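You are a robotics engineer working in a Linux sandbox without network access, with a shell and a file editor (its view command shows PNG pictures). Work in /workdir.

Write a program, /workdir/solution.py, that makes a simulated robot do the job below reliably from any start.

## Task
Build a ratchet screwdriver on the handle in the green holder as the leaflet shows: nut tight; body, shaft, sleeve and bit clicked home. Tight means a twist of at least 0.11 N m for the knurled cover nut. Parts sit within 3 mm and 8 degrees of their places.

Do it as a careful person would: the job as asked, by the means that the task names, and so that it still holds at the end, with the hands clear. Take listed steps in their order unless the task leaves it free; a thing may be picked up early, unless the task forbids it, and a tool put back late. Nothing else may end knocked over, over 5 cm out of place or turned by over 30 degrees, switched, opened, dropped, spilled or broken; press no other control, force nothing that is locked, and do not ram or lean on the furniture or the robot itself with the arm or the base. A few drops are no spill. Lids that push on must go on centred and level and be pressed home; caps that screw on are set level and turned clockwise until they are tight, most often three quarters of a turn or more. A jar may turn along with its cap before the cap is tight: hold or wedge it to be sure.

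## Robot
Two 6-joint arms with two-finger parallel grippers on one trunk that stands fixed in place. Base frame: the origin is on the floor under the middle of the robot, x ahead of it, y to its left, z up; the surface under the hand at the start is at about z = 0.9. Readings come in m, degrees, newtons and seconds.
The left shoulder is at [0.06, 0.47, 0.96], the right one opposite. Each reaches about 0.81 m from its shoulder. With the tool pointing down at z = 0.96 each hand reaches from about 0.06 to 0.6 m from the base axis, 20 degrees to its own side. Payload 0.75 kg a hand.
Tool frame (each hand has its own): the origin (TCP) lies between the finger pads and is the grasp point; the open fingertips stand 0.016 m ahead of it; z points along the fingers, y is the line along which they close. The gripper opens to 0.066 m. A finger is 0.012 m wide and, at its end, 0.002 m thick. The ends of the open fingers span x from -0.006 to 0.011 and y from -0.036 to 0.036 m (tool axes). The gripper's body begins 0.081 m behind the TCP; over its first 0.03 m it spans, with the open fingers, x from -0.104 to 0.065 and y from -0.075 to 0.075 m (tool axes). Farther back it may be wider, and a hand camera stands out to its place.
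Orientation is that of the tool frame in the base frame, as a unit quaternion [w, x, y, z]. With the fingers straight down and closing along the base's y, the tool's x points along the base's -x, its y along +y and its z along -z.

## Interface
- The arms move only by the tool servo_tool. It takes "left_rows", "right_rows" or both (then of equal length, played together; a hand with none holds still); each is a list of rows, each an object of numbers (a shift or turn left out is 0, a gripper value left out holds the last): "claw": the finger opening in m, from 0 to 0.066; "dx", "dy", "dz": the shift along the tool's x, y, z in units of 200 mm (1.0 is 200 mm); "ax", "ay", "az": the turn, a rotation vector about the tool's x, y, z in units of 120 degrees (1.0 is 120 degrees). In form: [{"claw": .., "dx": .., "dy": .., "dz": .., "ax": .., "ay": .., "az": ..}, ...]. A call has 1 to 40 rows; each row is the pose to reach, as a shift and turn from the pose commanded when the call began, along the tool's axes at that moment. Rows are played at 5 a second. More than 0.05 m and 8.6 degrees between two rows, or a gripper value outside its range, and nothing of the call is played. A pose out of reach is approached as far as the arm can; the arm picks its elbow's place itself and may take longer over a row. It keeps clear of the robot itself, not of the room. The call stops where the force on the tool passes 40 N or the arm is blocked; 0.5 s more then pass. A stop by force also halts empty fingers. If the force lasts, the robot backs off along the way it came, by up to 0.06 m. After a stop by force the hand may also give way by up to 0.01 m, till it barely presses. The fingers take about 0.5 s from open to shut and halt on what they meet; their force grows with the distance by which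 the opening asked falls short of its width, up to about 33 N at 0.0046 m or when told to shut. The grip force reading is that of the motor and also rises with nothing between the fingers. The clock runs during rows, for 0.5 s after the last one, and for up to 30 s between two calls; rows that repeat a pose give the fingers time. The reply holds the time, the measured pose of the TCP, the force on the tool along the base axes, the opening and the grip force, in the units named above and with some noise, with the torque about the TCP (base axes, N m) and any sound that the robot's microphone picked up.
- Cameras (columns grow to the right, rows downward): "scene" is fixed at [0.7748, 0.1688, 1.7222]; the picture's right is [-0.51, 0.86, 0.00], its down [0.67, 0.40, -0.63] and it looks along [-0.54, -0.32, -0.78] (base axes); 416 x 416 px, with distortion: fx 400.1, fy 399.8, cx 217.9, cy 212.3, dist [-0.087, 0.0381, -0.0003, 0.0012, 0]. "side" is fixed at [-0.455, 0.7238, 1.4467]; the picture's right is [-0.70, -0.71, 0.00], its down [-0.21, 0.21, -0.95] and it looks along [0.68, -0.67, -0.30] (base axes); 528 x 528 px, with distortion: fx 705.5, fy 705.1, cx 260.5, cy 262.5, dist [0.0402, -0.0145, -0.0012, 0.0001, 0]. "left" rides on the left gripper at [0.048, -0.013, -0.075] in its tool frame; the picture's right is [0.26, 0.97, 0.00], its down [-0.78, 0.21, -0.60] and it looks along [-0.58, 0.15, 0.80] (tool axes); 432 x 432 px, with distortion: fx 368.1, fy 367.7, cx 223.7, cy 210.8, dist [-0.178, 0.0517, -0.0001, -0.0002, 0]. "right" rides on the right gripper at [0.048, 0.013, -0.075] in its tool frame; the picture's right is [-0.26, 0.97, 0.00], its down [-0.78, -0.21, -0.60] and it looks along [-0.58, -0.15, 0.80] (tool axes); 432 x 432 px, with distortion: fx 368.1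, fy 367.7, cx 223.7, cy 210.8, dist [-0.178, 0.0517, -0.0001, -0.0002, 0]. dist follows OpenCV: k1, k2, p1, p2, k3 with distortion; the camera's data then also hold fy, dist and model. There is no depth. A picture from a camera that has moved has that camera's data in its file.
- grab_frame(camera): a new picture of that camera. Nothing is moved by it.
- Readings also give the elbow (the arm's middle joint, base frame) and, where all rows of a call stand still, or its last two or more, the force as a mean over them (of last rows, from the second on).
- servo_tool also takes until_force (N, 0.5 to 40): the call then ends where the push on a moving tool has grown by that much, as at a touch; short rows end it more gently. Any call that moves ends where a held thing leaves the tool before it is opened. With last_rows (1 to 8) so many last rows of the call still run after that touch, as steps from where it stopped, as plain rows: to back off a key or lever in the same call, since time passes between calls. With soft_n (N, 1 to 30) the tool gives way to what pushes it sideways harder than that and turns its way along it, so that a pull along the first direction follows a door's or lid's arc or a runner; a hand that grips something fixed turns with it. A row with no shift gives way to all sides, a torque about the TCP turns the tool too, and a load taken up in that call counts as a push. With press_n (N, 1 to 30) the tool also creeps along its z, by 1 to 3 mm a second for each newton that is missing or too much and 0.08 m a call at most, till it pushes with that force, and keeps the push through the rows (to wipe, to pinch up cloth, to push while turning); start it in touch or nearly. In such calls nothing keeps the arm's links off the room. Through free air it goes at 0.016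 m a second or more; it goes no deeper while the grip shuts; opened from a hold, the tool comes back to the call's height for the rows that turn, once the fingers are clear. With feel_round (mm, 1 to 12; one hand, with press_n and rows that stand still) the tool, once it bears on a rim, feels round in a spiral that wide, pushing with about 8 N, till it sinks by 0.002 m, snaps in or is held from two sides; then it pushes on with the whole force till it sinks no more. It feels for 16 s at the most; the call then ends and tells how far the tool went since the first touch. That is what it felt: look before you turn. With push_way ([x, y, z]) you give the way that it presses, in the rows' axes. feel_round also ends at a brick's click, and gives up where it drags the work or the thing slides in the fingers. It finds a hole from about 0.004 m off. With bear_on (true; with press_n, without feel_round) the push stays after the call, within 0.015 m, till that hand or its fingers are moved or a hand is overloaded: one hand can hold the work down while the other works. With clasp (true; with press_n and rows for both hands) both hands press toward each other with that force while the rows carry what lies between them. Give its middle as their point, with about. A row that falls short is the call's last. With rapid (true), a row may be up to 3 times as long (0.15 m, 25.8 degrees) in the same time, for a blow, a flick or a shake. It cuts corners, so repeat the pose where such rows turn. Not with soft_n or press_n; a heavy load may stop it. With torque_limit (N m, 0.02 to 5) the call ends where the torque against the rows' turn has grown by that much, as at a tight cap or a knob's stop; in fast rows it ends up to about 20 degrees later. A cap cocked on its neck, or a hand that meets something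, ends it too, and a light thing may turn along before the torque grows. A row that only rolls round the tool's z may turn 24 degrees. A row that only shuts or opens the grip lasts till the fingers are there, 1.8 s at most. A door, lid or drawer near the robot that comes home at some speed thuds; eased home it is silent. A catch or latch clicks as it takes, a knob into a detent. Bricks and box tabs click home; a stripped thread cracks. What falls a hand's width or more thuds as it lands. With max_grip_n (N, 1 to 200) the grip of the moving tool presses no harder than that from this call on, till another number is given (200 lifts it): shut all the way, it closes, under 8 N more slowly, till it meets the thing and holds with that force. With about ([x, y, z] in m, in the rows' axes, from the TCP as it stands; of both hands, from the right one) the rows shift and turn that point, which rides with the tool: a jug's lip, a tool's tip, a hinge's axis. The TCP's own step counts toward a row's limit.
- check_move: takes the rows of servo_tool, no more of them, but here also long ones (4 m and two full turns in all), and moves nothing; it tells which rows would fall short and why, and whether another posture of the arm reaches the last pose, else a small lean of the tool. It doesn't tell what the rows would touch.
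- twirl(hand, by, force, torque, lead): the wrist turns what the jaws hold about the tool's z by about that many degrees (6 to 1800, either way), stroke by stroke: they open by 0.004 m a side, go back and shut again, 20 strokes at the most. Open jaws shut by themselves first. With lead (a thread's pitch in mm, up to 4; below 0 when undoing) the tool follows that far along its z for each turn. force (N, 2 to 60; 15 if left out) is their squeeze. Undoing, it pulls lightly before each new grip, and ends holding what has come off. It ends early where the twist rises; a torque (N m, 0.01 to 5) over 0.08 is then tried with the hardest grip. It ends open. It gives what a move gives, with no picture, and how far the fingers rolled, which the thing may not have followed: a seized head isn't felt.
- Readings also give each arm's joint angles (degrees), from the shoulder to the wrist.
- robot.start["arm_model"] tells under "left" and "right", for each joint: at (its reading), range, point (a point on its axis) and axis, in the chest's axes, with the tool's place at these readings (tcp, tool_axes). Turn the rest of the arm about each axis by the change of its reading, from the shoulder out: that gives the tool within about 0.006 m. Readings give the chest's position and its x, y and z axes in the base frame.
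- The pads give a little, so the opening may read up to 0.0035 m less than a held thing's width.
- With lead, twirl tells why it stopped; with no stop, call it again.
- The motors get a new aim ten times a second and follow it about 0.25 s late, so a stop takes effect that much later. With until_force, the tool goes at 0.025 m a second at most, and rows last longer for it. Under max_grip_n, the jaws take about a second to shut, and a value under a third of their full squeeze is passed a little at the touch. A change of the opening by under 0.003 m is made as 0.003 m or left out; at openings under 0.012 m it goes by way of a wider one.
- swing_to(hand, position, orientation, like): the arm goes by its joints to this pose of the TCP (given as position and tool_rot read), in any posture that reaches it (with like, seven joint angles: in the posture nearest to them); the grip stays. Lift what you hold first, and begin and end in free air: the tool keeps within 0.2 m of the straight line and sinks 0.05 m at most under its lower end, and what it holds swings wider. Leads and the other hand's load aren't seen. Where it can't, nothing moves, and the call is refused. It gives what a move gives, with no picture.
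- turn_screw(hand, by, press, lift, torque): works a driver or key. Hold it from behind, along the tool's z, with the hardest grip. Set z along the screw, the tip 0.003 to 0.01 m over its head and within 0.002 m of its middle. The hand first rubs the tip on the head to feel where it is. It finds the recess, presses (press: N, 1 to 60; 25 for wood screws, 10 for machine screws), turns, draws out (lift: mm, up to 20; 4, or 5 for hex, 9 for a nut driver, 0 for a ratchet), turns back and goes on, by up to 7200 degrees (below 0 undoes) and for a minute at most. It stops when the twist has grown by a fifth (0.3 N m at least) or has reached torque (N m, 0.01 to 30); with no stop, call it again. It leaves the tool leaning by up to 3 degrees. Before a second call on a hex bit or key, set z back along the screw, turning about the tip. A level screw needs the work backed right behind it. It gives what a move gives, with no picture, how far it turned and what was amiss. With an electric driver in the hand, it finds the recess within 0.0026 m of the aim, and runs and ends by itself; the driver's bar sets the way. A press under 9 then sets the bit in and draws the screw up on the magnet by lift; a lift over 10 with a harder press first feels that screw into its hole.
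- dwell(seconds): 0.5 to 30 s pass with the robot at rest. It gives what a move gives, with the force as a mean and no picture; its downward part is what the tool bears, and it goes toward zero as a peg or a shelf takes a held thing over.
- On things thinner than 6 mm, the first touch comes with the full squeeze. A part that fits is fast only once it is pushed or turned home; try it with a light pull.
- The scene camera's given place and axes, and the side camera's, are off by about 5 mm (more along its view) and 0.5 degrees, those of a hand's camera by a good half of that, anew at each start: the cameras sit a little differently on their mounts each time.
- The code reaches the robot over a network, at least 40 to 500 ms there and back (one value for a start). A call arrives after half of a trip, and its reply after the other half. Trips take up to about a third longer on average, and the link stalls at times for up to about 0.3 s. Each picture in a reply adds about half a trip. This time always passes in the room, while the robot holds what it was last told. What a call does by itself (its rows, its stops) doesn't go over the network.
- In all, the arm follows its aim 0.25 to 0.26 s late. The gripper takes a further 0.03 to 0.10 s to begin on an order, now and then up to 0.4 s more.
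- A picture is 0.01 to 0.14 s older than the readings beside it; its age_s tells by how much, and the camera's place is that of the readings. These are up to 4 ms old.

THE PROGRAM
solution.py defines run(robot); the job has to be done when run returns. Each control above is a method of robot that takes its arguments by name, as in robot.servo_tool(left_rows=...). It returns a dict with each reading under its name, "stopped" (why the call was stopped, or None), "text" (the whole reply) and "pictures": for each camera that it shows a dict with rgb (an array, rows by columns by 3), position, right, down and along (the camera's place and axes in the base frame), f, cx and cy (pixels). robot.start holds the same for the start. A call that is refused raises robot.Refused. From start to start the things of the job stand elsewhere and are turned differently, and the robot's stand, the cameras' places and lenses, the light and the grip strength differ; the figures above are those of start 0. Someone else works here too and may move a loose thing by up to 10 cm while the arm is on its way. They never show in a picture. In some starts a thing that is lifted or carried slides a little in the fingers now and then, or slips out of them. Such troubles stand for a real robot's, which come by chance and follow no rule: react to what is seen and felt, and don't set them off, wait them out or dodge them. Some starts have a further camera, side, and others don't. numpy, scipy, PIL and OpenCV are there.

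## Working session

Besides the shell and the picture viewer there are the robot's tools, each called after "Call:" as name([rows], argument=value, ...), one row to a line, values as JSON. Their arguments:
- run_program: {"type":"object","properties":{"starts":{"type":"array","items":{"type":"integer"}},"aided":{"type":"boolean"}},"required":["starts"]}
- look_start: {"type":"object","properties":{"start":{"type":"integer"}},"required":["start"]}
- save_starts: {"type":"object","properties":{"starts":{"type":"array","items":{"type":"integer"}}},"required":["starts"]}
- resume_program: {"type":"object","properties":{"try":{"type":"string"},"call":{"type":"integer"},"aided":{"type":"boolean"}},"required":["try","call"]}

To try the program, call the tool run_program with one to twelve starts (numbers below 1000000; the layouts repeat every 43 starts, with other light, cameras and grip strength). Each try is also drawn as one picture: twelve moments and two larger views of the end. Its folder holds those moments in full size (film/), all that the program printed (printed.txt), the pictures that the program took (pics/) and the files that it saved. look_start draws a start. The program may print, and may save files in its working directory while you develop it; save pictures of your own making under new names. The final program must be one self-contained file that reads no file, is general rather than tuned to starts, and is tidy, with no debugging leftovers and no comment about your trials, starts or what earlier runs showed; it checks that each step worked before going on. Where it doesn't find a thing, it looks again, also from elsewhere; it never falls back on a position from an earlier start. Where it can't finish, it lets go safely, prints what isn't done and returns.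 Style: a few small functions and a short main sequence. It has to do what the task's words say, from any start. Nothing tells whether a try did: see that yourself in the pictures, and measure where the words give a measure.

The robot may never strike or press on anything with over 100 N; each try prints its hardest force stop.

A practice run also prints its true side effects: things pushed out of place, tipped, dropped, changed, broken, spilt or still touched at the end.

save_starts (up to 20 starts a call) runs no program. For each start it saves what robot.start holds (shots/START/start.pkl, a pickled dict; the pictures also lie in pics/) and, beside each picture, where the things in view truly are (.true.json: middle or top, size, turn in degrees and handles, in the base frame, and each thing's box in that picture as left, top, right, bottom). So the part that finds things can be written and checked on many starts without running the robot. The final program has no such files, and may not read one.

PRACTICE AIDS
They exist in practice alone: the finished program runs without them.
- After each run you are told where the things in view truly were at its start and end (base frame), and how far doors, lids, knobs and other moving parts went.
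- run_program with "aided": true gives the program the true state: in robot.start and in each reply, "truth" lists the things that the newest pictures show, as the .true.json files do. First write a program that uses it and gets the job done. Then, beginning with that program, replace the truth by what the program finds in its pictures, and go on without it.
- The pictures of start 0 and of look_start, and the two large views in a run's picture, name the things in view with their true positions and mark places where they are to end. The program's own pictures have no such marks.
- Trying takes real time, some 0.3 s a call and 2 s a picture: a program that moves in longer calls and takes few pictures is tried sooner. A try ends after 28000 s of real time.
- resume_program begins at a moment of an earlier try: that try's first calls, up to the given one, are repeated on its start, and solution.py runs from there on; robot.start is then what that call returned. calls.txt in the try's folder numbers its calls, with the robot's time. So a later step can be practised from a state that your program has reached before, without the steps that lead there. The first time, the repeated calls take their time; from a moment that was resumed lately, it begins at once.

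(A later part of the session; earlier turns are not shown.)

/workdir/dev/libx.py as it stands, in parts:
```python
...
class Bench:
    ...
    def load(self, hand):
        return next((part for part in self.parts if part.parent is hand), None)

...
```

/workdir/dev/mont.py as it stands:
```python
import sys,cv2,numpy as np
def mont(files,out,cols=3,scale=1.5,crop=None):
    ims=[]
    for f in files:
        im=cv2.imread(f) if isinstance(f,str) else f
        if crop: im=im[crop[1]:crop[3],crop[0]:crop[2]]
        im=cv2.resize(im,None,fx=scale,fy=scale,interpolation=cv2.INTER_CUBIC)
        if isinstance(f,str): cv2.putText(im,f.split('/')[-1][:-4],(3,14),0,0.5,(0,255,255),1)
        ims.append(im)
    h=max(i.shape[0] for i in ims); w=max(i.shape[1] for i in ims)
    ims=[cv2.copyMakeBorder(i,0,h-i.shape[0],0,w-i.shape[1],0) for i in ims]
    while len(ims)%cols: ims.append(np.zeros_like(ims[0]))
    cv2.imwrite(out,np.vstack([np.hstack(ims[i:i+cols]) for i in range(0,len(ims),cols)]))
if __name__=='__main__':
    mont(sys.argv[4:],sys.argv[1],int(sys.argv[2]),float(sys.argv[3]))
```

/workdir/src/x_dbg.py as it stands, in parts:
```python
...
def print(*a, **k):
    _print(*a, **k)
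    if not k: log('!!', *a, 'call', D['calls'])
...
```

```bash
cd /workdir; cat src/x_dbg.py; cat src/mk.sh src/res.sh dev/sm.sh; cat dev/yw.py; ls runs/039_start79; head -40 runs/039_start79/log.txt | cut -c1-220
```

```text
import pickle, os, time, traceback
LOGF = open('log.txt', 'w')
np.set_printoptions(suppress=True, linewidth=200)
D = dict(n=0, calls=0, last=None, fits=[], t0=time.time(), rep=None)
def log(*a): print(*a, file=LOGF, flush=True)
_print = print
def print(*a, **k):
    _print(*a, **k)
    if not k: log('!!', *a, 'call', D['calls'])
def fmt(v): return '[' + ' '.join(f'{a:.1f}' for a in np.asarray(v) / UNITS[:len(v)]) + ']'
def draw(pic, shapes, name, scale=2):
    im = cv2.resize((255 * (pic.rgb[..., ::-1] / 255.) ** .75).astype(np.uint8), None, fx=scale, fy=scale, interpolation=cv2.INTER_CUBIC)
    if shapes:
        for p in pic.outline(shapes, 3)[2]: cv2.circle(im, tuple(np.round(((p + .5) * scale - .5) * 16).astype(int)), 11, (0, 0, 255), -1, cv2.LINE_AA, 4)
    cv2.imwrite(name + '.jpg', im, [1, 85])
WORD = {'body': 'ratchet body', 'nut': 'cover nut', 'bit': 'head bit', 'handle': 'bare', 'holder': 'bare'}
def tru(name):
    w = WORD.get(name, name.split()[0])
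    return ' | '.join(f"{t['centre'][:2]} y{t['yaw']:.0f} t{t['tilt']} z{t['foot_top_z'][0]}" for t in (D['last'] or {}).get('truth', []) if w in t['name'] and 'socket' not in t['name'])
class Counted:
    def __init__(s, r): s.r = r; s.start = r.start; s.Refused = r.Refused
    def __getattr__(s, k):
        def f(**a):
            D['calls'] += 1; r = getattr(s.r, k)(**a)
            if k == 'grab_frame': D['last'] = r
            else:
                D['rep'] = r
                extra = [l for l in r['text'].split('\n') if l and not l.startswith(('left', 'right', 'chest', 'clock', 'stops so', 'stopped'))]
                if extra or r['stopped']: log('     <', D['calls'], r['stopped'] or '', *[e[:150] for e in extra])
            return r
        return f
def force(h): return f"F{list(h.read('wrist_force'))} w{h.width():.1f}"
def wrap(name):
    def deco(g):
        f = globals()[name]; globals()[name] = lambda *a, **k: g(f, *a, **k)
    return deco
@wrap('fit')
def _(f, picture, scene, spread):
    r = f(picture, scene, spread); D['fits'].append((picture, scene(r[1]), r)); return r
@wrap('look')
def _(f, bench, hand, anchor, loose={}, picture=None):
    D['fits'] = []; old = hand.pose(); olds = {t: t.pose() for t in loose}; locs = {t: t.local for t in loose}; d = hand.doubt()[0]
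    m = f(bench, hand, anchor, loose, picture)
    if D.get('quiet'): D['quiet'] -= 1; D['among'].append(m.get(next(iter(loose)), 0)); return m
    D['n'] += 1
    pic, shapes, r = max(D['fits'], key=lambda e: e[2][0]); who = next(iter(loose), anchor)
    draw(pic, shapes, f"{D['n']:03d}{who.name.replace(' ', '')}")
    D.setdefault('shots', []).append((D['n'], hand.side, D['last']['pictures'].get(hand.side), old, hand.mount, hand.width()))
    log('   look', D['n'], hand.side[0], 'd%.1f' % d, fmt(change(old, hand.pose())), '/'.join('%.2f' % e[2][0] for e in D['fits']), f'{anchor.name}:{m.get(anchor, -1):.2f}' * (anchor is not who),
        f'{who.name}:{m.get(who, -1):.2f}', *[fmt(change(locs[t], t.local)) for t in loose], 'T', tru(who.name))
    return m
@wrap('sight')
def _(f, picture, camera, *a):
    D['fits'] = []; t0 = time.time(); s, pose = f(picture, camera, *a); D['n'] += 1
    if D['fits']: pic, shapes, r = max(D['fits'], key=lambda e: e[2][0]); draw(pic, shapes, f"{D['n']:03d}sight")
    log('   sight', D['n'], *['%.2f' % e[2][0] for e in D['fits']], pose is not None and (pose[:3, 3].round(3).tolist(), round(pose[2, 2], 1), round(azimuth(pose[:, 0 if pose[2, 2] > .7 else 2]))), '%.0fs' % (time.time() - t0))
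    return s, pose
@wrap('glance')
def _(f, bench, part, hand, spots):
    r = f(bench, part, hand, spots); log('  glance', part.name, '%.2f' % r[0], r[1] is not None and apply(r[1], part.shape.skin).mean(0).round(3).tolist(), 'T', tru(part.name)); return r
@wrap('next_move')
def _(f, bench, part, later=None):
    t0 = time.time(); m = f(bench, part, later); q = lambda t: (joints(m.hand.side, t) / DEG).round().astype(int).tolist()
    lean = lambda t: round(np.arccos(-t[2, 2]) / DEG * np.sign(-t[2, 0]))
    if m.hand: log(' plan', part.name, m.hand.side, 'cost %.0f' % m.cost, 'lean', lean(part.pose() @ m.pick), lean(m.target @ m.hold), 'w%.0f' % m.width, 'to', getattr(m.place.parent, 'name', 'table'), 'up' * bool(upright(m.target)), m.target[:3, 3].round(3).tolist(), q(part.pose() @ m.pick), q(m.target @ m.hold), '%.0fs' % (time.time() - t0))
    else: log(' plan none')
    return m
@wrap('route')
def _(f, hand, goal, opening, obstacles, load):
    t0 = time.time(); start = hand.pose(); r = f(hand, goal, opening, obstacles, load)
    d = [((p - e)[:3, 3] / MM).round() for p, e in zip((r[0], r[-2]), (start, goal))]
    if load or time.time() - t0 > 6: log('   route', getattr(load, 'name', ''), len(r), *d, '%.0fs' % (time.time() - t0))
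    return r
@wrap('pick')
def _(f, bench, part, move):
    f(bench, part, move); log('  picked', force(move.hand))
@wrap('insert')
def _(f, bench, hand, part, place, goal):
    f(bench, hand, part, place, goal); log('  release', fmt(change(goal.pose(), part.pose())), force(hand))
@wrap('set_down')
def _(f, bench, hand, part, goal):
    f(bench, hand, part, goal); log('  release', fmt(change(goal.pose(), part.pose())), force(hand))
@wrap('look_among')
def _(f, bench, hand, anchor, part, spread, candidates, picture, *a):
    D['quiet'] = len(candidates); D['among'] = []; m = f(bench, hand, anchor, part, spread, candidates, picture, *a)
    log('    among', *['%.0f' % (100 * v) for v in D['among']], fmt(change(candidates[0], part.local)), 'yaw %.0f' % azimuth(part.pose()[:, 0])); return m
@wrap('stroke')
def _(f, hand, tools):
    r = f(hand, tools); log('  stroke', np.round(r, 2), force(hand)); return r
@wrap('recover')
def _(f, bench):
    log(' recover', [getattr(bench.load(h), 'name', None) for h in bench.hands], [round(h.width(), 1) for h in bench.hands]); f(bench)
@wrap('find')
def _(f, bench, part):
    log(' find', part.name); f(bench, part); log(' found', part.pose()[:3, 3].round(3), 'T', tru(part.name))
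@wrap('mount')
def _(f, bench, part):
    state = [{k: v for k, v in h.__dict__.items() if k != 'robot'} for h in bench.hands], [(getattr(t.parent, 'name', None), t.local, t.known) for t in bench.things], D['calls'], D['n']
    for h in state[0]: h['reply'] = {k: v for k, v in h['reply'].items() if k != 'pictures'}
    name = f"state_{part.name.replace(' ', '')}"; D[name] = D.get(name, -1) + 1; pickle.dump(state, open(name + str(D[name] or '') + '.pkl', 'wb'))
    log('MOUNT', part.name, 'call', D['calls'], 'clock', D['rep']['clock'], 'real %.0f' % (time.time() - D['t0'])); f(bench, part)
    log('DONE', part.name, 'yaw %.0f' % azimuth(part.pose()[:, 0]), 'T', tru(part.name))
for _name in ('enter', 'sink', 'press'):
    def _w(f, name):
        def g(self, a, b):
            c = D['calls']; r = f(self, a, b)
            log('    ', name, fmt(change(a @ b, self.pose() @ b)) if name != 'press' else b, force(self), D['calls'] - c, r)
            return r
        return g
    setattr(Hand, _name, _w(getattr(Hand, _name), _name))
def resumed(robot, path):
    H, T, D['calls'], D['n'] = pickle.load(open(path, 'rb')); Hand.mount_error = lambda s: np.zeros(6)
    bench = Bench(robot); by = {t.name: t for t in bench.things}; D['rep'] = H[0]['reply']
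    for h, d in zip(bench.hands, H): h.__dict__.update(d)
    for t, (p, l, k) in zip(bench.things, T): t.parent, t.local, t.known = by.get(p), l, k
    bench.leaflet.shape = bench.leaflet.shape.mask()
    return bench
@wrap('run')
def _(f, robot):
    try: f(Counted(robot))
    except Exception: log(traceback.format_exc()); raise
    finally: pickle.dump(D.get('shots'), open('shots.pkl', 'wb')); log('END calls', D['calls'], 'real %.0f' % (time.time() - D['t0']))
cd /workdir/src; cat a_geo.py b_vis.py c_mod.py d_hand.py e_bench.py f_plan.py g_look.py h_work.py > ../dev/libx.py; cat ../dev/libx.py "$@" > ../solution.py; python -c "import ast;ast.parse(open('../solution.py').read())"
cd /workdir/src; echo "PATH, FIRST = '/workdir/runs/$1/state_$(echo $2 | tr -d ' ').pkl', '$2'" > x_arg.py; sh mk.sh x_dbg.py x_res.py x_arg.py $3; grep "MOUNT $2" ../runs/$1/log.txt | head -1
# summary of tries: sm.sh 033
cd /workdir/runs; for d in $1_start*; do echo "== $d $(tail -1 $d/log.txt)"; grep -E "^!!|^ recover|^ found" $d/log.txt | cut -c1-${2:-130} | uniq | head -${3:-14}; done
from rt import *
def setup(run,st,n):
    S={e[0]:e for e in pickle.load(open(f'/workdir/runs/{run}/shots.pkl','rb'))}
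    b=load(run,st); _,side,data,old,mnt,w=S[n]; h=b.right if side=='right' else b.left
    h.angles=lambda:joints(side,old); h.offsets=np.zeros(6); h.checked=h.angles()+.2; h.width=lambda:w
    return b,h,Picture(data)
if __name__=='__main__':
  for run,st,name,ns in (('031_start7','bit','sleeve',(113,114,115,116)),('031_start7','collar','gear',(68,)),('031_start7','bush','body',(24,))):
    for n in ns:
        b,h,pic=setup(run,st,n); part=[p for p in b.parts if p.name==name][0]; b.parts[-1].known=False
        look(b,h,part,{part:SEATED},pic); h.checked=h.angles(); start_=part.local; out=[]
        for yaw in range(-30,30,5) if name!='body' else range(-90,90,15):
            part.local=start_@spin(z=yaw); m=look(b,h,part,{part:SEATED*[.3,.3,.1,.3,.3,2]},pic)
            out.append('%.0f:%.3f'%(azimuth(part.pose()[:,0]),m[part]))
        print(name,n,*out)
001sight.jpg
002holder.jpg
003sight.jpg
004sight.jpg
005sight.jpg
008sight.jpg
009sight.jpg
010sight.jpg
011sight.jpg
012sight.jpg
013sight.jpg
014sight.jpg
015sight.jpg
018sight.jpg
019sight.jpg
020sight.jpg
021sight.jpg
022sight.jpg
023sight.jpg
024sight.jpg
025sight.jpg
028sight.jpg
029sight.jpg
030sight.jpg
031sight.jpg
032sight.jpg
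033sight.jpg
034sight.jpg
035sight.jpg
038sight.jpg
039sight.jpg
040sight.jpg
041sight.jpg
042sight.jpg
043sight.jpg
044sight.jpg
045sight.jpg
048sight.jpg
049sight.jpg
050sight.jpg
051sight.jpg
052sight.jpg
053sight.jpg
054sight.jpg
055sight.jpg
058sight.jpg
059sight.jpg
060sight.jpg
061sight.jpg
062sight.jpg
063sight.jpg
064sight.jpg
065sight.jpg
068sight.jpg
069sight.jpg
070sight.jpg
071sight.jpg
072sight.jpg
073sight.jpg
074sight.jpg
075sight.jpg
078sight.jpg
079sight.jpg
080sight.jpg
081sight.jpg
082sight.jpg
calls.txt
film
film.png
log.txt
pics
printed.txt
shots.pkl
solution.py
   sight 1 0.43 0.43 0.41 0.42 0.40 0.38 ([0.376, -0.162, 0.9], np.float64(1.0), -65) 2s
   look 2 r d6.0 [0.5 2.3 -0.4 -1.2 -2.1 -0.1] 0.48/0.48  holder:0.42 [-1.9 -9.2 0.0 0.0 0.0 0.2] T [0.373, -0.17] y-90 t0 z0.908
   sight 3 0.22 0.24 0.22 0.24 0.24 0.23 ([0.448, -0.34, 0.9], np.float64(1.0), -68) 2s
   sight 4 0.14 0.14 0.15 0.13 0.12 0.15 ([0.528, -0.268, 0.9], np.float64(1.0), -73) 4s
   sight 5 0.15 0.16 0.17 0.16 0.17 0.14 ([0.436, -0.284, 0.9], np.float64(1.0), -77) 5s
   sight 6 False 0s
   sight 7 False 0s
   sight 8 0.28 0.33 0.33 0.28 0.31 0.32 ([0.79, -0.171, 0.925], np.float64(1.0), -57) 24s
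   sight 9 0.20 0.22 0.19 0.19 0.18 0.20 ([0.795, 0.019, 0.925], np.float64(1.0), -88) 55s
   sight 10 0.21 0.19 0.18 0.13 0.17 0.18 ([0.896, -0.092, 0.925], np.float64(1.0), -113) 36s
   sight 11 0.32 0.25 0.23 0.23 0.26 0.26 ([0.794, -0.12, 0.925], np.float64(1.0), -89) 39s
   sight 12 0.18 0.18 0.17 0.17 0.19 0.17 ([0.785, 0.163, 0.925], np.float64(1.0), -16) 17s
!! the parts board is not to be seen call 29
 recover [None, None] [66.0, 66.0]
   sight 13 0.24 0.24 0.23 0.23 0.22 0.23 ([0.276, -0.413, 0.9], np.float64(1.0), -63) 4s
   sight 14 0.14 0.15 0.15 0.14 0.11 0.12 ([0.53, -0.268, 0.9], np.float64(1.0), -73) 4s
   sight 15 0.13 0.14 0.18 0.16 0.16 0.18 ([0.413, -0.287, 0.9], np.float64(1.0), -76) 5s
   sight 16 False 0s
   sight 17 False 0s
   sight 18 0.26 0.32 0.28 0.33 0.26 0.31 ([0.788, -0.172, 0.925], np.float64(1.0), -58) 21s
   sight 19 0.22 0.22 0.20 0.21 0.20 0.19 ([0.796, 0.021, 0.925], np.float64(1.0), -88) 58s
   sight 20 0.19 0.20 0.18 0.16 0.16 0.18 ([0.897, -0.092, 0.925], np.float64(1.0), -112) 29s
   sight 21 0.25 0.32 0.24 0.25 0.23 0.24 ([0.805, -0.118, 0.925], np.float64(1.0), -89) 25s
   sight 22 0.18 0.18 0.18 0.17 0.17 0.18 ([0.806, 0.158, 0.925], np.float64(1.0), -34) 10s
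!! the parts board is not to be seen call 59
 recover [None, None] [66.0, 66.0]
   sight 23 0.23 0.23 0.24 0.23 0.23 0.23 ([0.276, -0.413, 0.9], np.float64(1.0), -63) 5s
   sight 24 0.14 0.11 0.12 0.13 0.13 0.14 ([0.37, -0.324, 0.9], np.float64(1.0), -69) 5s
   sight 25 0.17 0.17 0.16 0.17 0.18 0.14 ([0.531, -0.252, 0.9], np.float64(1.0), -80) 5s
   sight 26 False 0s
   sight 27 False 0s
   sight 28 0.32 0.26 0.34 0.28 0.32 0.26 ([0.789, -0.171, 0.925], np.float64(1.0), -58) 22s
   sight 29 0.20 0.23 0.19 0.17 0.19 0.19 ([0.794, 0.02, 0.925], np.float64(1.0), -88) 58s
   sight 30 0.18 0.20 0.17 0.16 0.16 0.19 ([0.9, -0.095, 0.925], np.float64(1.0), -114) 24s
   sight 31 0.29 0.24 0.25 0.24 0.24 0.32 ([0.797, -0.119, 0.925], np.float64(1.0), -90) 23s
   sight 32 0.16 0.17 0.16 0.17 0.16 0.19 ([0.793, 0.161, 0.925], np.float64(1.0), -17) 13s
!! the parts board is not to be seen call 89
 recover [None, None] [66.0, 66.0]
   sight 33 0.22 0.22 0.22 0.22 0.22 0.23 ([0.408, -0.349, 0.9], np.float64(1.0), -65) 2s
   sight 34 0.14 0.13 0.14 0.14 0.13 0.11 ([0.529, -0.268, 0.9], np.float64(1.0), -73) 2s
```

```bash
cd /workdir; python dev/mont.py v/a.png 2 0.8 runs/039_start79/001sight.jpg runs/039_start79/002holder.jpg; for r in runs/039_start*; do echo $r $(sed -n 1,2p $r/log.txt | cut -c1-170); done
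```

```text
runs/039_start44 sight 1 0.73 0.65 0.63 0.51 0.56 0.51 ([0.424, -0.222, 0.9], np.float64(1.0), 0) 6s look 2 r d6.0 [0.5 -0.5 -1.3 -0.4 -0.7 -0.4] 0.74 holder:0.75 [-1.9 2.2 0.0 0.0 0.0 0.0] T [0.423, -0.22] y-90 t0 z0.908
runs/039_start53 sight 1 0.65 0.64 0.45 0.46 0.54 0.54 ([0.418, -0.114, 0.9], np.float64(1.0), 1) 5s look 2 r d6.0 [-0.7 -0.2 1.0 -0.1 2.6 1.2] 0.74 holder:0.74 [2.9 0.7 0.0 0.0 0.0 -0.3] T [0.423, -0.12] y-90 t0 z0.908
runs/039_start56 sight 1 0.69 0.56 0.57 0.52 0.51 0.54 ([0.364, -0.174, 0.9], np.float64(1.0), 0) 8s look 2 r d6.0 [-1.1 -1.1 -2.3 -3.0 -1.2 1.8] 0.71 holder:0.69 [4.4 4.2 0.0 0.0 0.0 -0.5] T [0.373, -0.17] y-90 t0 z0.908
runs/039_start67 sight 1 0.70 0.59 0.54 0.53 0.58 0.51 ([0.376, -0.066, 0.9], np.float64(1.0), 1) 2s look 2 r d6.0 [1.1 1.3 -2.2 -0.9 -3.1 -0.6] 0.74 holder:0.73 [-4.3 -5.2 0.0 0.0 0.0 0.2] T [0.373, -0.07] y-90 t0 z0.908
runs/039_start68 sight 1 0.53 0.47 0.42 0.44 0.42 0.39 ([0.484, -0.114, 0.9], np.float64(1.0), 0) 6s look 2 r d6.0 [1.3 1.2 0.3 2.9 1.2 -1.4] 0.75 holder:0.75 [-5.0 -4.8 0.0 0.0 0.0 0.6] T [0.473, -0.12] y-90 t0 z0.908
runs/039_start72 sight 1 0.55 0.44 0.46 0.42 0.40 0.37 ([0.412, -0.078, 0.9], np.float64(1.0), 0) 5s look 2 r d6.0 [-1.7 -3.1 0.4 0.5 2.0 -3.1] 0.75 holder:0.75 [6.7 12.4 0.0 0.0 0.0 0.4] T [0.423, -0.07] y-90 t0 z0.908
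runs/039_start74 sight 1 0.22 0.23 0.28 0.23 0.25 0.25 ([0.657, -0.09, 0.9], np.float64(1.0), -58) 8s sight 2 0.52 0.18 0.17 0.20 0.21 0.17 ([0.411, -0.215, 0.9], np.float64(1.0), 1) 7s
runs/039_start75 sight 1 0.66 0.51 0.55 0.49 0.45 0.48 ([0.37, -0.18, 0.9], np.float64(1.0), 0) 7s look 2 r d6.0 [-0.4 -2.1 -1.6 -0.4 -0.7 -1.7] 0.75 holder:0.74 [1.5 8.6 0.0 0.0 0.0 0.3] T [0.373, -0.17] y-90 t0 z0.908
runs/039_start79 sight 1 0.43 0.43 0.41 0.42 0.40 0.38 ([0.376, -0.162, 0.9], np.float64(1.0), -65) 2s look 2 r d6.0 [0.5 2.3 -0.4 -1.2 -2.1 -0.1] 0.48/0.48 holder:0.42 [-1.9 -9.2 0.0 0.0 0.0 0.2] T [0.373, -0.17] y-90 t0 z0.908
runs/039_start80 sight 1 0.31 0.34 0.28 0.25 0.33 0.27 ([0.46, 0.156, 0.9], np.float64(1.0), -39) 2s sight 2 0.70 0.67 0.44 0.44 0.64 0.42 ([0.482, -0.122, 0.9], np.float64(1.0), -2) 5s
runs/039_start81 sight 1 0.73 0.56 0.54 0.53 0.51 0.50 ([0.381, -0.174, 0.9], np.float64(1.0), 1) 7s look 2 r d6.0 [2.0 -0.9 -2.1 -1.1 -1.1 1.2] 0.76 holder:0.74 [-8.0 3.6 0.0 0.0 0.0 -0.4] T [0.373, -0.17] y-90 t0 z0.908
runs/039_start82 sight 1 0.59 0.58 0.49 0.47 0.50 0.49 ([0.376, -0.114, 0.9], np.float64(1.0), 1) 2s look 2 r d6.0 [0.1 0.7 -0.1 1.8 2.1 2.3] 0.66 holder:0.65 [-0.6 -2.6 0.0 0.0 0.0 -0.5] T [0.373, -0.12] y-90 t0 z0.908
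```

View /workdir/v/a.png

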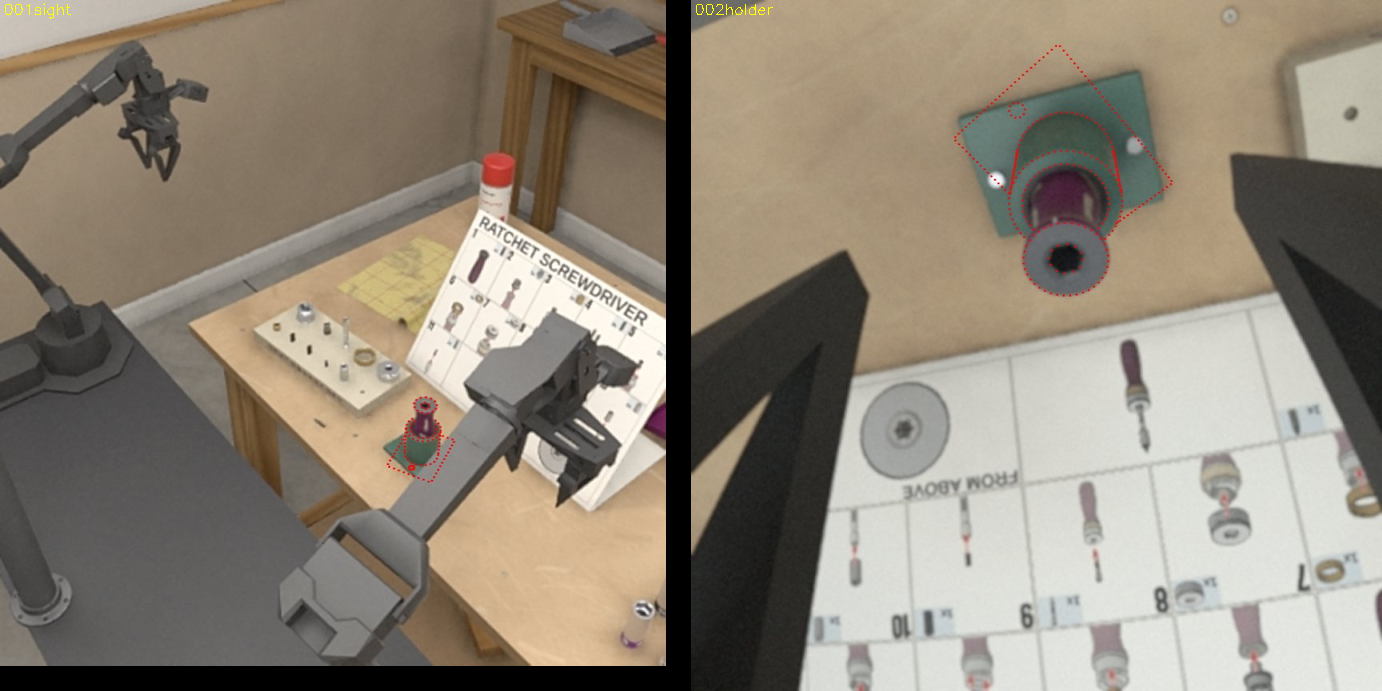

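```bash
cd /workdir/runs; for r in 03[5-9]_start*; do [ -f $r/log.txt ] && echo $r $(head -30 $r/log.txt | sed '/find/,$d' | grep -oE "(holder|board|leaflet):[-0-9.]+" | tr '\n' ' '); done | cut -c1-150; echo; grep -E "^!!|^ find|^ found|MOUNT|^ plan" 039_start80/log.txt | cut -c1-150 | head -60; grep "glance" 039_start80/log.txt | grep "T \[" | head -20 | cut -c1-150
```

```text
035_start0 board:-1.00 board:-1.00
036_start0 holder:0.72 holder:0.71 leaflet:0.49 board:0.89 board:0.93
036_start11 holder:0.74 holder:0.74 leaflet:0.52 board:0.90 board:0.91
036_start12 holder:0.70 holder:0.70 leaflet:0.50 board:0.90 board:0.95
036_start14 holder:0.71 holder:0.68 leaflet:0.31 board:0.88 board:0.92
036_start15 holder:0.74 holder:0.75 leaflet:0.61 board:0.90 board:0.92
036_start16 holder:0.78 holder:0.77 leaflet:0.66 board:0.91 board:0.94
036_start17 holder:0.67 holder:0.64 leaflet:0.59 board:0.88 board:0.88
036_start18 holder:0.72 holder:0.70 leaflet:0.67 board:0.81 board:0.91
036_start2 holder:0.76 holder:0.75 leaflet:0.51 board:0.89 board:0.94
036_start3 holder:0.73 holder:0.74 leaflet:0.58 board:0.93 board:0.94
036_start6 holder:0.76 holder:0.77 leaflet:0.30 board:0.89 board:0.93
036_start8 holder:0.77 holder:0.77 leaflet:0.48 board:0.92 board:0.92
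037_start0 holder:0.72 holder:0.71 leaflet:0.50 board:0.90 board:0.93
037_start12 holder:0.70 holder:0.70 leaflet:0.40 board:0.90 board:0.95
037_start15 holder:0.75 holder:0.76 leaflet:0.58 board:0.88 board:0.92
037_start17 holder:0.65 holder:0.67 leaflet:0.61 board:0.87 board:0.88
037_start19 holder:0.76 holder:0.75 leaflet:0.69 board:0.88 board:0.95
037_start20 holder:0.77 holder:0.77 leaflet:0.72 board:0.92 board:0.91
037_start21 holder:0.74 holder:0.75 leaflet:0.57 board:0.93 board:0.93
037_start22 holder:0.73 holder:0.72 leaflet:0.58 board:0.89 board:0.90
037_start23 holder:0.73 holder:0.72 leaflet:0.51 board:0.87 board:0.93
037_start24 holder:0.74 holder:0.71 leaflet:0.54 board:0.91 board:0.96
038_start19 holder:0.75 holder:0.75 leaflet:0.69 board:0.90 board:0.95
038_start25 holder:0.73 holder:0.72 leaflet:0.38 board:0.86 board:0.89
038_start26 holder:0.70 holder:0.70 leaflet:0.50 board:0.91 board:0.93
038_start27 holder:0.77 holder:0.76 leaflet:0.57 board:0.94 board:0.95
038_start28 holder:0.71 holder:0.70 leaflet:0.52 board:0.91 board:0.92
038_start29 holder:0.70 holder:0.69 leaflet:0.48 board:0.82 board:0.94
038_start30 holder:0.74 holder:0.75 leaflet:0.55 board:0.91 board:0.90
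038_start31 holder:0.73 holder:0.75 leaflet:0.40 board:0.90 board:0.91
038_start32 holder:0.63 holder:0.62 leaflet:0.52 board:0.83 board:0.95
038_start33 holder:0.68 holder:0.68 leaflet:0.49 board:0.79 board:0.94
038_start34 holder:0.75 board:0.90 board:0.51
038_start35 holder:0.67 holder:0.67 leaflet:0.50 board:0.86 board:0.93
039_start44 holder:0.75 holder:0.75 leaflet:0.48 board:0.87 board:0.89
039_start53 holder:0.74 holder:0.73 leaflet:0.63 board:0.87 board:0.92
039_start56 holder:0.69 holder:0.70 leaflet:0.66 board:0.88 board:0.89
039_start67 holder:0.73 holder:0.72 leaflet:0.48 board:0.90 board:0.93
039_start68 holder:0.75 holder:0.74 leaflet:0.44 board:0.86 board:0.88
039_start72 holder:0.75 holder:0.75 leaflet:0.51 board:0.88 board:0.86
039_start74 holder:0.64 holder:0.64 leaflet:0.41 board:0.82 board:0.90
039_start75 holder:0.74 holder:0.73 leaflet:0.57 board:0.91 board:0.93
039_start79 holder:0.42
039_start80 holder:0.74 holder:0.74 leaflet:0.45 board:0.86 board:0.92
039_start81 holder:0.74 holder:0.74 leaflet:0.54 board:0.92 board:0.87
039_start82 holder:0.65 holder:0.63 leaflet:0.57 board:0.85 board:0.91

 find bit
!! the bit is not to be seen call 100
 find bit
!! the bit is not to be seen call 183
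 find bit
 found [0.495 0.033 0.928] T [0.507, 0.104] y-30 t90 z0.9
 plan bit right cost 209 lean 29 -65 w8 to sleeve up [0.476, -0.12, 1.12] [48, 44, 49, 3, 58, -39] [54, 4, 92, -60, 43, -108] 14s
 plan bit right cost 212 lean 29 -65 w8 to sleeve up [0.476, -0.12, 1.12] [48, 44, 49, 3, 58, -39] [54, 4, 92, -60, 43, -108] 13s
!! the bit is not where it was call 241
 find bit
!! the bit is not to be seen call 327
 find bit
!! the arm is held back call 331
 find bit
 found [0.495 0.032 0.928] T 
 plan bit right cost 211 lean 29 -66 w8 to sleeve up [0.476, -0.121, 1.12] [48, 44, 50, 3, 58, -39] [53, 3, 94, -60, 40, -109] 11s
 plan bit right cost 235 lean 29 -66 w8 to sleeve up [0.476, -0.121, 1.12] [48, 44, 50, 3, 58, -39] [53, 3, 94, -60, 40, -109] 8s
MOUNT body call 336 clock 1349.6 real 1698
 plan body left cost 88 lean 25 25 w31 to table up [0.395, -0.026, 0.9] [-25, 13, 97, -8, 46, 17] [-57, 34, 65, 4, 57, -8] 9s
 plan body right cost 19 lean 20 20 w31 to handle up [0.477, -0.12, 0.995] [57, 30, 70, -12, 63, 35] [40, 24, 62, 1, 74, -3] 1s
MOUNT bush call 430 clock 1549.6 real 1807
 plan bush left cost 92 lean 10 10 w14 to table up [0.398, 0.053, 0.925] [-29, 11, 98, 1, 61, -7] [-52, 32, 66, 3, 73, -18] 12s
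 plan bush right cost 41 lean 30 30 w14 to body up [0.477, -0.12, 1.019] [58, 36, 62, -2, 51, 4] [39, 17, 76, 2, 57, -4] 1s
MOUNT pawl 1 call 532 clock 1766.3 real 1929
 plan pawl 1 left cost 117 lean 10 10 w5 to table up [0.399, 0.073, 0.925] [-36, 15, 92, 5, 64, -30] [-46, 33, 62, -10, 83, 75] 3s
 plan pawl 1 right cost 56 lean 35 35 w5 to body up [0.477, -0.11, 1.019] [57, 37, 61, 2, 47, -4] [50, 23, 66, -29, 70, 57] 0s
MOUNT pawl 2 call 609 clock 1935.0 real 2012
 plan pawl 2 left cost 106 lean 20 20 w5 to table up [0.396, -0.007, 0.9] [-44, 14, 95, 14, 55, -42] [-52, 36, 62, -10, 64, 31] 3s
 plan pawl 2 right cost 38 lean 25 25 w5 to body up [0.477, -0.13, 1.019] [47, 35, 66, 22, 65, -60] [46, 25, 60, -19, 79, 49] 0s
MOUNT gear call 676 clock 2088.2 real 2086
 plan gear left cost 86 lean 15 15 w11 to table up [0.397, 0.033, 0.925] [-33, 23, 80, -1, 62, 5] [-53, 30, 66, 1, 69, -3] 5s
 plan gear right cost 32 lean 30 30 w11 to body up [0.477, -0.12, 1.022] [56, 32, 67, -1, 51, 2] [33, 21, 66, 20, 70, -42] 0s
MOUNT collar call 743 clock 2233.0 real 2154
 plan collar left cost 87 lean 20 20 w38 to table up [0.395, -0.027, 0.9] [-38, 34, 64, -15, 68, 49] [-56, 39, 60, 0, 61, -1] 4s
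 plan collar right cost 15 lean 20 21 w38 to body up [0.476, -0.12, 1.019] [51, 29, 77, 6, 54, -17] [39, 23, 64, 2, 72, -4] 1s
MOUNT nut call 824 clock 2409.1 real 2233
 plan nut right cost 46 lean 35 35 w39 to body up [0.472, -0.119, 1.033] [54, 39, 59, -13, 49, 23] [40, 13, 81, 2, 51, -4] 0s
MOUNT shaft call 1002 clock 2808.6 real 2449
 plan shaft left cost 90 lean 15 15 w11 to board up [0.406, 0.044, 0.917] [-38, 27, 73, 0, 65, 0] [-49, 30, 66, -5, 69, 20] 2s
 plan shaft right cost 41 lean 35 35 w11 to gear up [0.472, -0.118, 1.041] [57, 32, 69, -4, 44, 7] [44, 14, 74, -12, 60, 20] 0s
!! the shaft is not where it was call 1161
MOUNT shaft call 1164 clock 3157.0 real 2641
 find shaft
 found [ 0.348 -0.214  0.905] T [0.386, -0.21] y105 t90 z0.899
 plan shaft right cost 184 lean 5 5 w11 to table  [0.397, -0.083, 0.906] [41, 12, 102, -3, 62, 28] [50, 36, 63, 4, 77, -50] 3s
 plan shaft left cost 124 lean 30 -60 w11 to board up [0.405, 0.042, 0.917] [-54, 34, 73, -16, 47, 32] [-71, 40, 65, 60, 86, 75] 3s
 plan shaft right cost 40 lean 30 31 w11 to gear up [0.472, -0.122, 1.041] [57, 34, 64, -3, 52, 7] [43, 15, 71, -9, 64, 20] 0s
!! stopped in row 6 (right hand): the held thing left the tool; the commanded pose is now the measured one call 1316
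MOUNT shaft call 1319 clock 3576.8 real 2881
MOUNT magnet call 1343 clock 3619.1 real 2900
 plan magnet left cost 97 lean 10 10 w6 to table up [0.395, 0.055, 0.925] [-44, 22, 82, 1, 66, -7] [-51, 30, 67, 0, 72, -1] 5s
 plan magnet right cost 45 lean 35 36 w6 to shaft up [0.471, -0.123, 1.106] [58, 34, 67, -2, 44, 4] [40, 12, 68, 1, 63, -1] 0s
MOUNT sleeve call 1401 clock 3754.5 real 2980
 plan sleeve right cost 59 lean 35 36 w15 to shaft up [0.472, -0.123, 1.103] [59, 41, 54, -5, 51, 8] [36, 14, 64, 13, 68, -21] 0s
MOUNT bit call 1456 clock 3855.5 real 3039
 plan bit right cost 216 lean 29 -66 w8 to sleeve up [0.473, -0.121, 1.12] [48, 43, 50, 3, 58, -39] [54, 3, 94, -62, 43, -106] 4s
!! the bit is not where it was call 1458
MOUNT bit call 1461 clock 3873.9 real 3049
 find bit
!! the bit is not to be seen call 1582
  glance bit 0.44 [0.523, 0.094, 0.903] T [0.507, 0.104] y-30 t90 z0.9
  glance bit 0.51 [0.498, 0.096, 0.942] T [0.507, 0.104] y-30 t90 z0.9
  glance bit 0.42 [0.517, 0.098, 0.903] T [0.507, 0.104] y-30 t90 z0.9
  glance bit 0.00 False T [0.507, 0.104] y-30 t90 z0.9
  glance bit 0.33 [0.547, -0.251, 0.903] T [0.507, 0.104] y-30 t90 z0.9
  glance bit 0.72 [0.678, 0.151, 0.903] T [0.507, 0.104] y-30 t90 z0.9
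  glance bit 0.51 [0.495, 0.03, 0.928] T [0.507, 0.104] y-30 t90 z0.9
  glance bit 0.57 [0.551, -0.32, 0.903] T [0.507, 0.104] y-30 t90 z0.9
  glance bit 0.00 False T [0.507, 0.104] y-30 t90 z0.9
  glance bit 0.28 [0.67, 0.12, 0.903] T [0.507, 0.104] y-30 t90 z0.9
  glance bit 0.00 False T [0.507, 0.104] y-30 t90 z0.9
  glance bit 0.00 False T [0.507, 0.104] y-30 t90 z0.9
  glance bit 0.44 [0.427, -0.017, 0.917] T [0.507, 0.104] y-30 t90 z0.9
  glance bit 0.42 [0.552, -0.292, 0.903] T [0.507, 0.104] y-30 t90 z0.9
  glance bit 0.62 [0.496, 0.03, 0.928] T [0.507, 0.104] y-30 t90 z0.9
  glance bit 0.00 False T [0.507, 0.104] y-30 t90 z0.9
  glance bit 0.36 [0.548, -0.214, 0.903] T [0.507, 0.104] y-30 t90 z0.9
  glance bit 0.72 [0.688, 0.16, 0.903] T [0.507, 0.104] y-30 t90 z0.9
  glance bit 0.40 [0.48, 0.01, 0.928] T [0.507, 0.104] y-30 t90 z0.9
  glance bit 0.76 [0.496, 0.037, 0.928] T [0.507, 0.104] y-30 t90 z0.9
```

```bash
cd /workdir/runs/039_start80; sed -n 1,200p log.txt | grep -nE "sight|glance|look" | grep -B6 -A1 "glance.*T \[" | head -60 | cut -c1-170; python - <<'E'
import json,glob
for f in glob.glob('/workdir/shots/37/pics/*scene*.true.json')+glob.glob('/workdir/shots/37/*scene*.true.json'):
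    d=json.load(open(f)); 
    for t in (d if isinstance(d,list) else d.get('things',d)): print(t)
E
```

```text
17:   look 15 r d4.0 [-5.9 0.6 0.2 0.3 -0.1 -0.1] 0.67  board:0.89 T 
18:   sight 16 0.32 0.25 0.29 0.30 0.28 0.19 ([0.527, 0.111, 0.903], np.float64(0.0), -103) 3s
19:   sight 17 0.14 0.29 0.19 0.13 0.23 0.22 ([0.41, 0.036, 0.928], np.float64(0.0), -92) 3s
20:   sight 18 0.16 0.15 0.13 0.11 0.21 0.20 ([0.423, -0.024, 0.903], np.float64(0.0), 10) 3s
21:   sight 19 0.11 0.18 0.15 0.15 0.14 0.13 ([0.515, -0.16, 0.9], np.float64(1.0), 44) 4s
22:   sight 20 0.16 0.10 0.10 0.12 0.13 0.12 ([0.518, -0.156, 0.903], np.float64(0.0), 93) 3s
23:  glance bit 0.44 [0.523, 0.094, 0.903] T [0.507, 0.104] y-30 t90 z0.9
24:   look 21 r d4.0 [-1.9 -0.2 -0.4 0.1 -0.2 -0.1] 0.68  board:-1.00 T [0.44, 0.151] y-96 t0 z0.9
--
52:   look 45 l d4.0 [-1.0 -10.5 1.6 -0.2 1.1 0.1] 0.67  board:0.88 T [0.44, 0.151] y-96 t0 z0.9
53:   sight 46 0.25 0.20 0.22 0.22 0.17 0.19 ([0.501, 0.074, 0.928], np.float64(0.0), 81) 4s
54:   sight 47 0.20 0.16 0.32 0.16 0.13 0.13 ([0.498, 0.096, 0.925], np.float64(1.0), 5) 3s
55:   sight 48 0.26 0.27 0.28 0.42 0.28 0.37 ([0.525, 0.113, 0.903], np.float64(0.0), -120) 3s
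56:   sight 49 0.25 0.20 0.22 0.19 0.20 0.23 ([0.501, 0.074, 0.928], np.float64(0.0), 81) 2s
57:   sight 50 0.26 0.25 0.42 0.35 0.28 0.20 ([0.525, 0.113, 0.903], np.float64(0.0), -120) 3s
58:  glance bit 0.51 [0.498, 0.096, 0.942] T [0.507, 0.104] y-30 t90 z0.9
59:   look 51 r d4.0 [-0.9 -0.7 -0.5 0.4 -0.1 0.0] 0.73  board:0.89 T [0.44, 0.151] y-96 t0 z0.9
60:   sight 52 0.13 0.16 0.07 0.14 0.12 0.15 ([0.519, -0.14, 0.903], np.float64(0.0), -100) 3s
61:   sight 53 0.42 0.40 0.38 0.35 0.20 0.27 ([0.525, 0.113, 0.903], np.float64(0.0), -119) 3s
62:   sight 54 0.13 0.21 0.16 0.23 0.12 0.07 ([0.503, 0.009, 0.903], np.float64(0.0), 81) 3s
63:   sight 55 0.13 0.13 0.12 0.14 0.17 0.10 ([0.519, -0.123, 0.903], np.float64(0.0), 92) 3s
64:   sight 56 0.13 0.20 0.23 0.16 0.20 0.20 ([0.667, 0.187, 0.903], np.float64(0.0), -80) 3s
65:  glance bit 0.42 [0.517, 0.098, 0.903] T [0.507, 0.104] y-30 t90 z0.9
66:   look 57 r d4.0 [0.0 0.0 0.0 0.0 0.0 0.0] 0.00/0.00  board:-1.00 T 
67:  glance bit 0.00 False T [0.507, 0.104] y-30 t90 z0.9
68:   look 58 r d2.5 [-0.5 0.2 -0.4 0.3 0.1 0.2] 0.68  board:-1.00 T [0.44, 0.151] y-96 t0 z0.9
69:   sight 59 0.18 0.17 0.11 0.17 0.10 0.13 ([0.52, -0.119, 0.903], np.float64(0.0), -93) 3s
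70:   sight 60 0.15 0.25 0.30 0.33 0.22 0.13 ([0.547, -0.268, 0.903], np.float64(0.0), 89) 1s
71:   sight 61 0.15 0.16 0.17 0.12 0.12 0.12 ([0.591, 0.101, 0.903], np.float64(0.0), -130) 2s
72:   sight 62 0.19 0.12 0.11 0.28 0.17 0.17 ([0.516, -0.127, 0.903], np.float64(0.0), -91) 2s
73:   sight 63 0.19 0.14 0.09 0.13 0.12 0.10 ([0.503, -0.173, 0.9], np.float64(1.0), 45) 2s
74:  glance bit 0.33 [0.547, -0.251, 0.903] T [0.507, 0.104] y-30 t90 z0.9
75:   look 64 r d1.5 [-0.4 0.3 -0.8 0.3 0.0 0.0] 0.69  board:-1.00 T [0.44, 0.151] y-96 t0 z0.9
76:   sight 65 0.12 0.10 0.18 0.23 0.14 0.10 ([0.507, -0.174, 0.903], np.float64(0.0), 178) 3s
77:   sight 66 0.39 0.23 0.23 0.47 0.17 0.50 ([0.553, -0.239, 0.903], np.float64(0.0), -97) 3s
78:   sight 67 0.11 0.12 0.22 0.14 0.16 0.12 ([0.52, -0.152, 0.903], np.float64(0.0), 92) 3s
79:   sight 68 0.12 0.23 0.18 0.15 0.08 0.21 ([0.507, -0.174, 0.903], np.float64(0.0), 178) 2s
80:   sight 69 0.46 0.49 0.47 0.31 0.38 0.29 ([0.692, 0.162, 0.903], np.float64(0.0), -141) 2s
81:  glance bit 0.72 [0.678, 0.151, 0.903] T [0.507, 0.104] y-30 t90 z0.9
82:   look 70 l d4.0 [0.0 0.0 0.0 0.0 0.0 0.0] 0.00/0.00  board:-1.00 T [0.44, 0.151] y-96 t0 z0.9
--
94:   look 80 l d2.1 [1.3 2.4 -3.0 -0.1 -0.2 -0.2] 0.71  board:0.89 T [0.44, 0.151] y-96 t0 z0.9
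95:   sight 81 0.23 0.11 0.18 0.19 0.19 0.19 ([0.413, 0.043, 0.928], np.float64(0.0), 170) 3s
96:   sight 82 0.17 0.19 0.23 0.13 0.17 0.26 ([0.35, -0.107, 0.903], np.float64(0.0), -92) 2s
97:   sight 83 0.28 0.25 0.22 0.28 0.16 0.09 ([0.356, -0.093, 0.903], np.float64(0.0), -91) 2s
98:   sight 84 0.04 0.05 0.06 0.04 0.04 0.10 ([0.591, 0.106, 0.903], np.float64(0.0), -167) 2s
99:   sight 85 0.33 0.34 0.26 0.30 0.40 0.13 ([0.492, 0.013, 0.928], np.float64(0.0), 79) 2s
100:  glance bit 0.51 [0.495, 0.03, 0.928] T [0.507, 0.104] y-30 t90 z0.9
101:   look 86 r d1.6 [-1.7 0.0 -0.0 -0.1 0.2 0.5] 0.68  board:-1.00 T 
102:   sight 87 0.50 0.15 0.15 0.51 0.57 0.10 ([0.551, -0.302, 0.903], np.float64(0.0), -91) 3s
103:   sight 88 0.31 0.28 0.29 0.24 0.27 0.17 ([0.498, -0.176, 0.903], np.float64(0.0), 176) 2s
104:   sight 89 0.40 0.45 0.48 0.43 0.49 0.40 ([0.552, -0.27, 0.903], np.float64(0.0), 90) 2s
105:   sight 90 0.55 0.40 0.13 0.12 0.15 0.57 ([0.551, -0.302, 0.903], np.float64(0.0), -91) 2s
106:   sight 91 0.29 0.31 0.24 0.28 0.27 0.23 ([0.498, -0.176, 0.903], np.float64(0.0), 176) 2s
107:  glance bit 0.57 [0.551, -0.32, 0.903] T [0.507, 0.104] y-30 t90 z0.9
108:   look 92 r d1.6 [-1.0 -0.4 2.1 -0.2 0.3 0.2] 0.62  board:-1.00 T 
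109:   sight 93 0.23 0.20 0.24 0.17 0.19 0.15 ([0.509, -0.176, 0.903], np.float64(0.0), 178) 1s
110:   sight 94 0.11 0.14 0.16 0.16 0.07 0.17 ([0.512, -0.164, 0.903], np.float64(0.0), 71) 0s
111:   sight 95 0.27 0.13 0.23 0.25 0.12 0.26 ([0.545, -0.298, 0.903], np.float64(0.0), 87) 0s
112:   sight 96 0.09 0.14 0.10 0.12 0.16 0.23 ([0.49, -0.176, 0.903], np.float64(0.0), 0) 1s
{'name': 'small bronze bush', 'centre': [0.421, 0.263, 0.931], 'size': [0.014, 0.014, 0.012], 'yaw': -96.0, 'tilt': 0, 'foot_top_z': [0.925, 0.937], 'box': [167, 183, 172, 189]}
{'name': 'steel pawl', 'centre': [0.416, 0.218, 0.929], 'size': [0.005, 0.008, 0.027], 'yaw': -96.0, 'tilt': 0, 'foot_top_z': [0.916, 0.943]}
{'name': 'steel pawl', 'centre': [0.412, 0.173, 0.929], 'size': [0.005, 0.008, 0.027], 'yaw': -96.0, 'tilt': 0, 'foot_top_z': [0.916, 0.943]}
{'name': 'ratchet gear', 'centre': [0.474, 0.187, 0.932], 'size': [0.014, 0.014, 0.031], 'yaw': -96.0, 'tilt': 0, 'foot_top_z': [0.916, 0.947], 'box': [195, 190, 200, 198]}
{'name': 'fluted selector collar', 'centre': [0.464, 0.09, 0.932], 'size': [0.039, 0.039, 0.013], 'yaw': -96.0, 'tilt': 0, 'foot_top_z': [0.925, 0.938], 'box': [204, 212, 219, 226]}
{'name': 'rod magnet', 'centre': [0.408, 0.129, 0.928], 'size': [0.006, 0.006, 0.014], 'yaw': -96.0, 'tilt': 0, 'foot_top_z': [0.921, 0.935]}
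{'name': 'ratchet body', 'centre': [0.479, 0.247, 0.927], 'size': [0.035, 0.035, 0.044], 'yaw': -96.0, 'tilt': 0, 'foot_top_z': [0.905, 0.949], 'box': [185, 174, 196, 188]}
{'name': 'knurled cover nut', 'centre': [0.459, 0.032, 0.934], 'size': [0.039, 0.039, 0.018], 'yaw': -96.0, 'tilt': 0, 'foot_top_z': [0.925, 0.943], 'box': [213, 226, 228, 242]}
{'name': 'screwdriver shaft', 'centre': [0.469, 0.138, 0.95], 'size': [0.011, 0.011, 0.074], 'yaw': -96.0, 'tilt': 0, 'foot_top_z': [0.913, 0.987], 'box': [202, 192, 207, 211]}
{'name': 'bit holder sleeve', 'centre': [0.403, 0.084, 0.94], 'size': [0.015, 0.015, 0.03], 'yaw': -96.0, 'tilt': 0, 'foot_top_z': [0.925, 0.955], 'box': [189, 222, 195, 233]}
{'name': 'deep nineteen millimetre socket', 'centre': [0.474, -0.531, 0.938], 'size': [0.026, 0.026, 0.077], 'yaw': -99.0, 'tilt': 0, 'foot_top_z': [0.9, 0.977], 'box': [363, 420, 387, 433]}
{'name': 'short twelve millimetre socket', 'centre': [0.413, -0.589, 0.919], 'size': [0.022, 0.022, 0.038], 'yaw': -96.0, 'tilt': 0, 'foot_top_z': [0.9, 0.938]}
{'name': 'beige parts board', 'centre': [0.44, 0.151, 0.912], 'size': [0.28, 0.124, 0.025], 'yaw': -96.0, 'tilt': 0, 'foot_top_z': [0.9, 0.925], 'box': [157, 172, 235, 260]}
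{'name': 'short nineteen millimetre socket', 'centre': [0.413, -0.65, 0.919], 'size': [0.026, 0.026, 0.038], 'yaw': -94.0, 'tilt': 0, 'foot_top_z': [0.9, 0.938]}
{'name': 'short twenty-two millimetre socket', 'centre': [0.485, -0.588, 0.919], 'size': [0.03, 0.03, 0.038], 'yaw': -98.0, 'tilt': 0, 'foot_top_z': [0.9, 0.938]}
{'name': 'deep twenty-four millimetre socket', 'centre': [0.549, -0.531, 0.938], 'size': [0.032, 0.032, 0.077], 'yaw': -79.0, 'tilt': 0, 'foot_top_z': [0.9, 0.977], 'box': [388, 397, 418, 426]}
```

```bash
cd /workdir; python dev/mont.py v/a.png 2 0.9 runs/039_start80/016sight.jpg runs/039_start80/048sight.jpg runs/039_start80/053sight.jpg runs/039_start80/066sight.jpg
```

```text
(no output)
```

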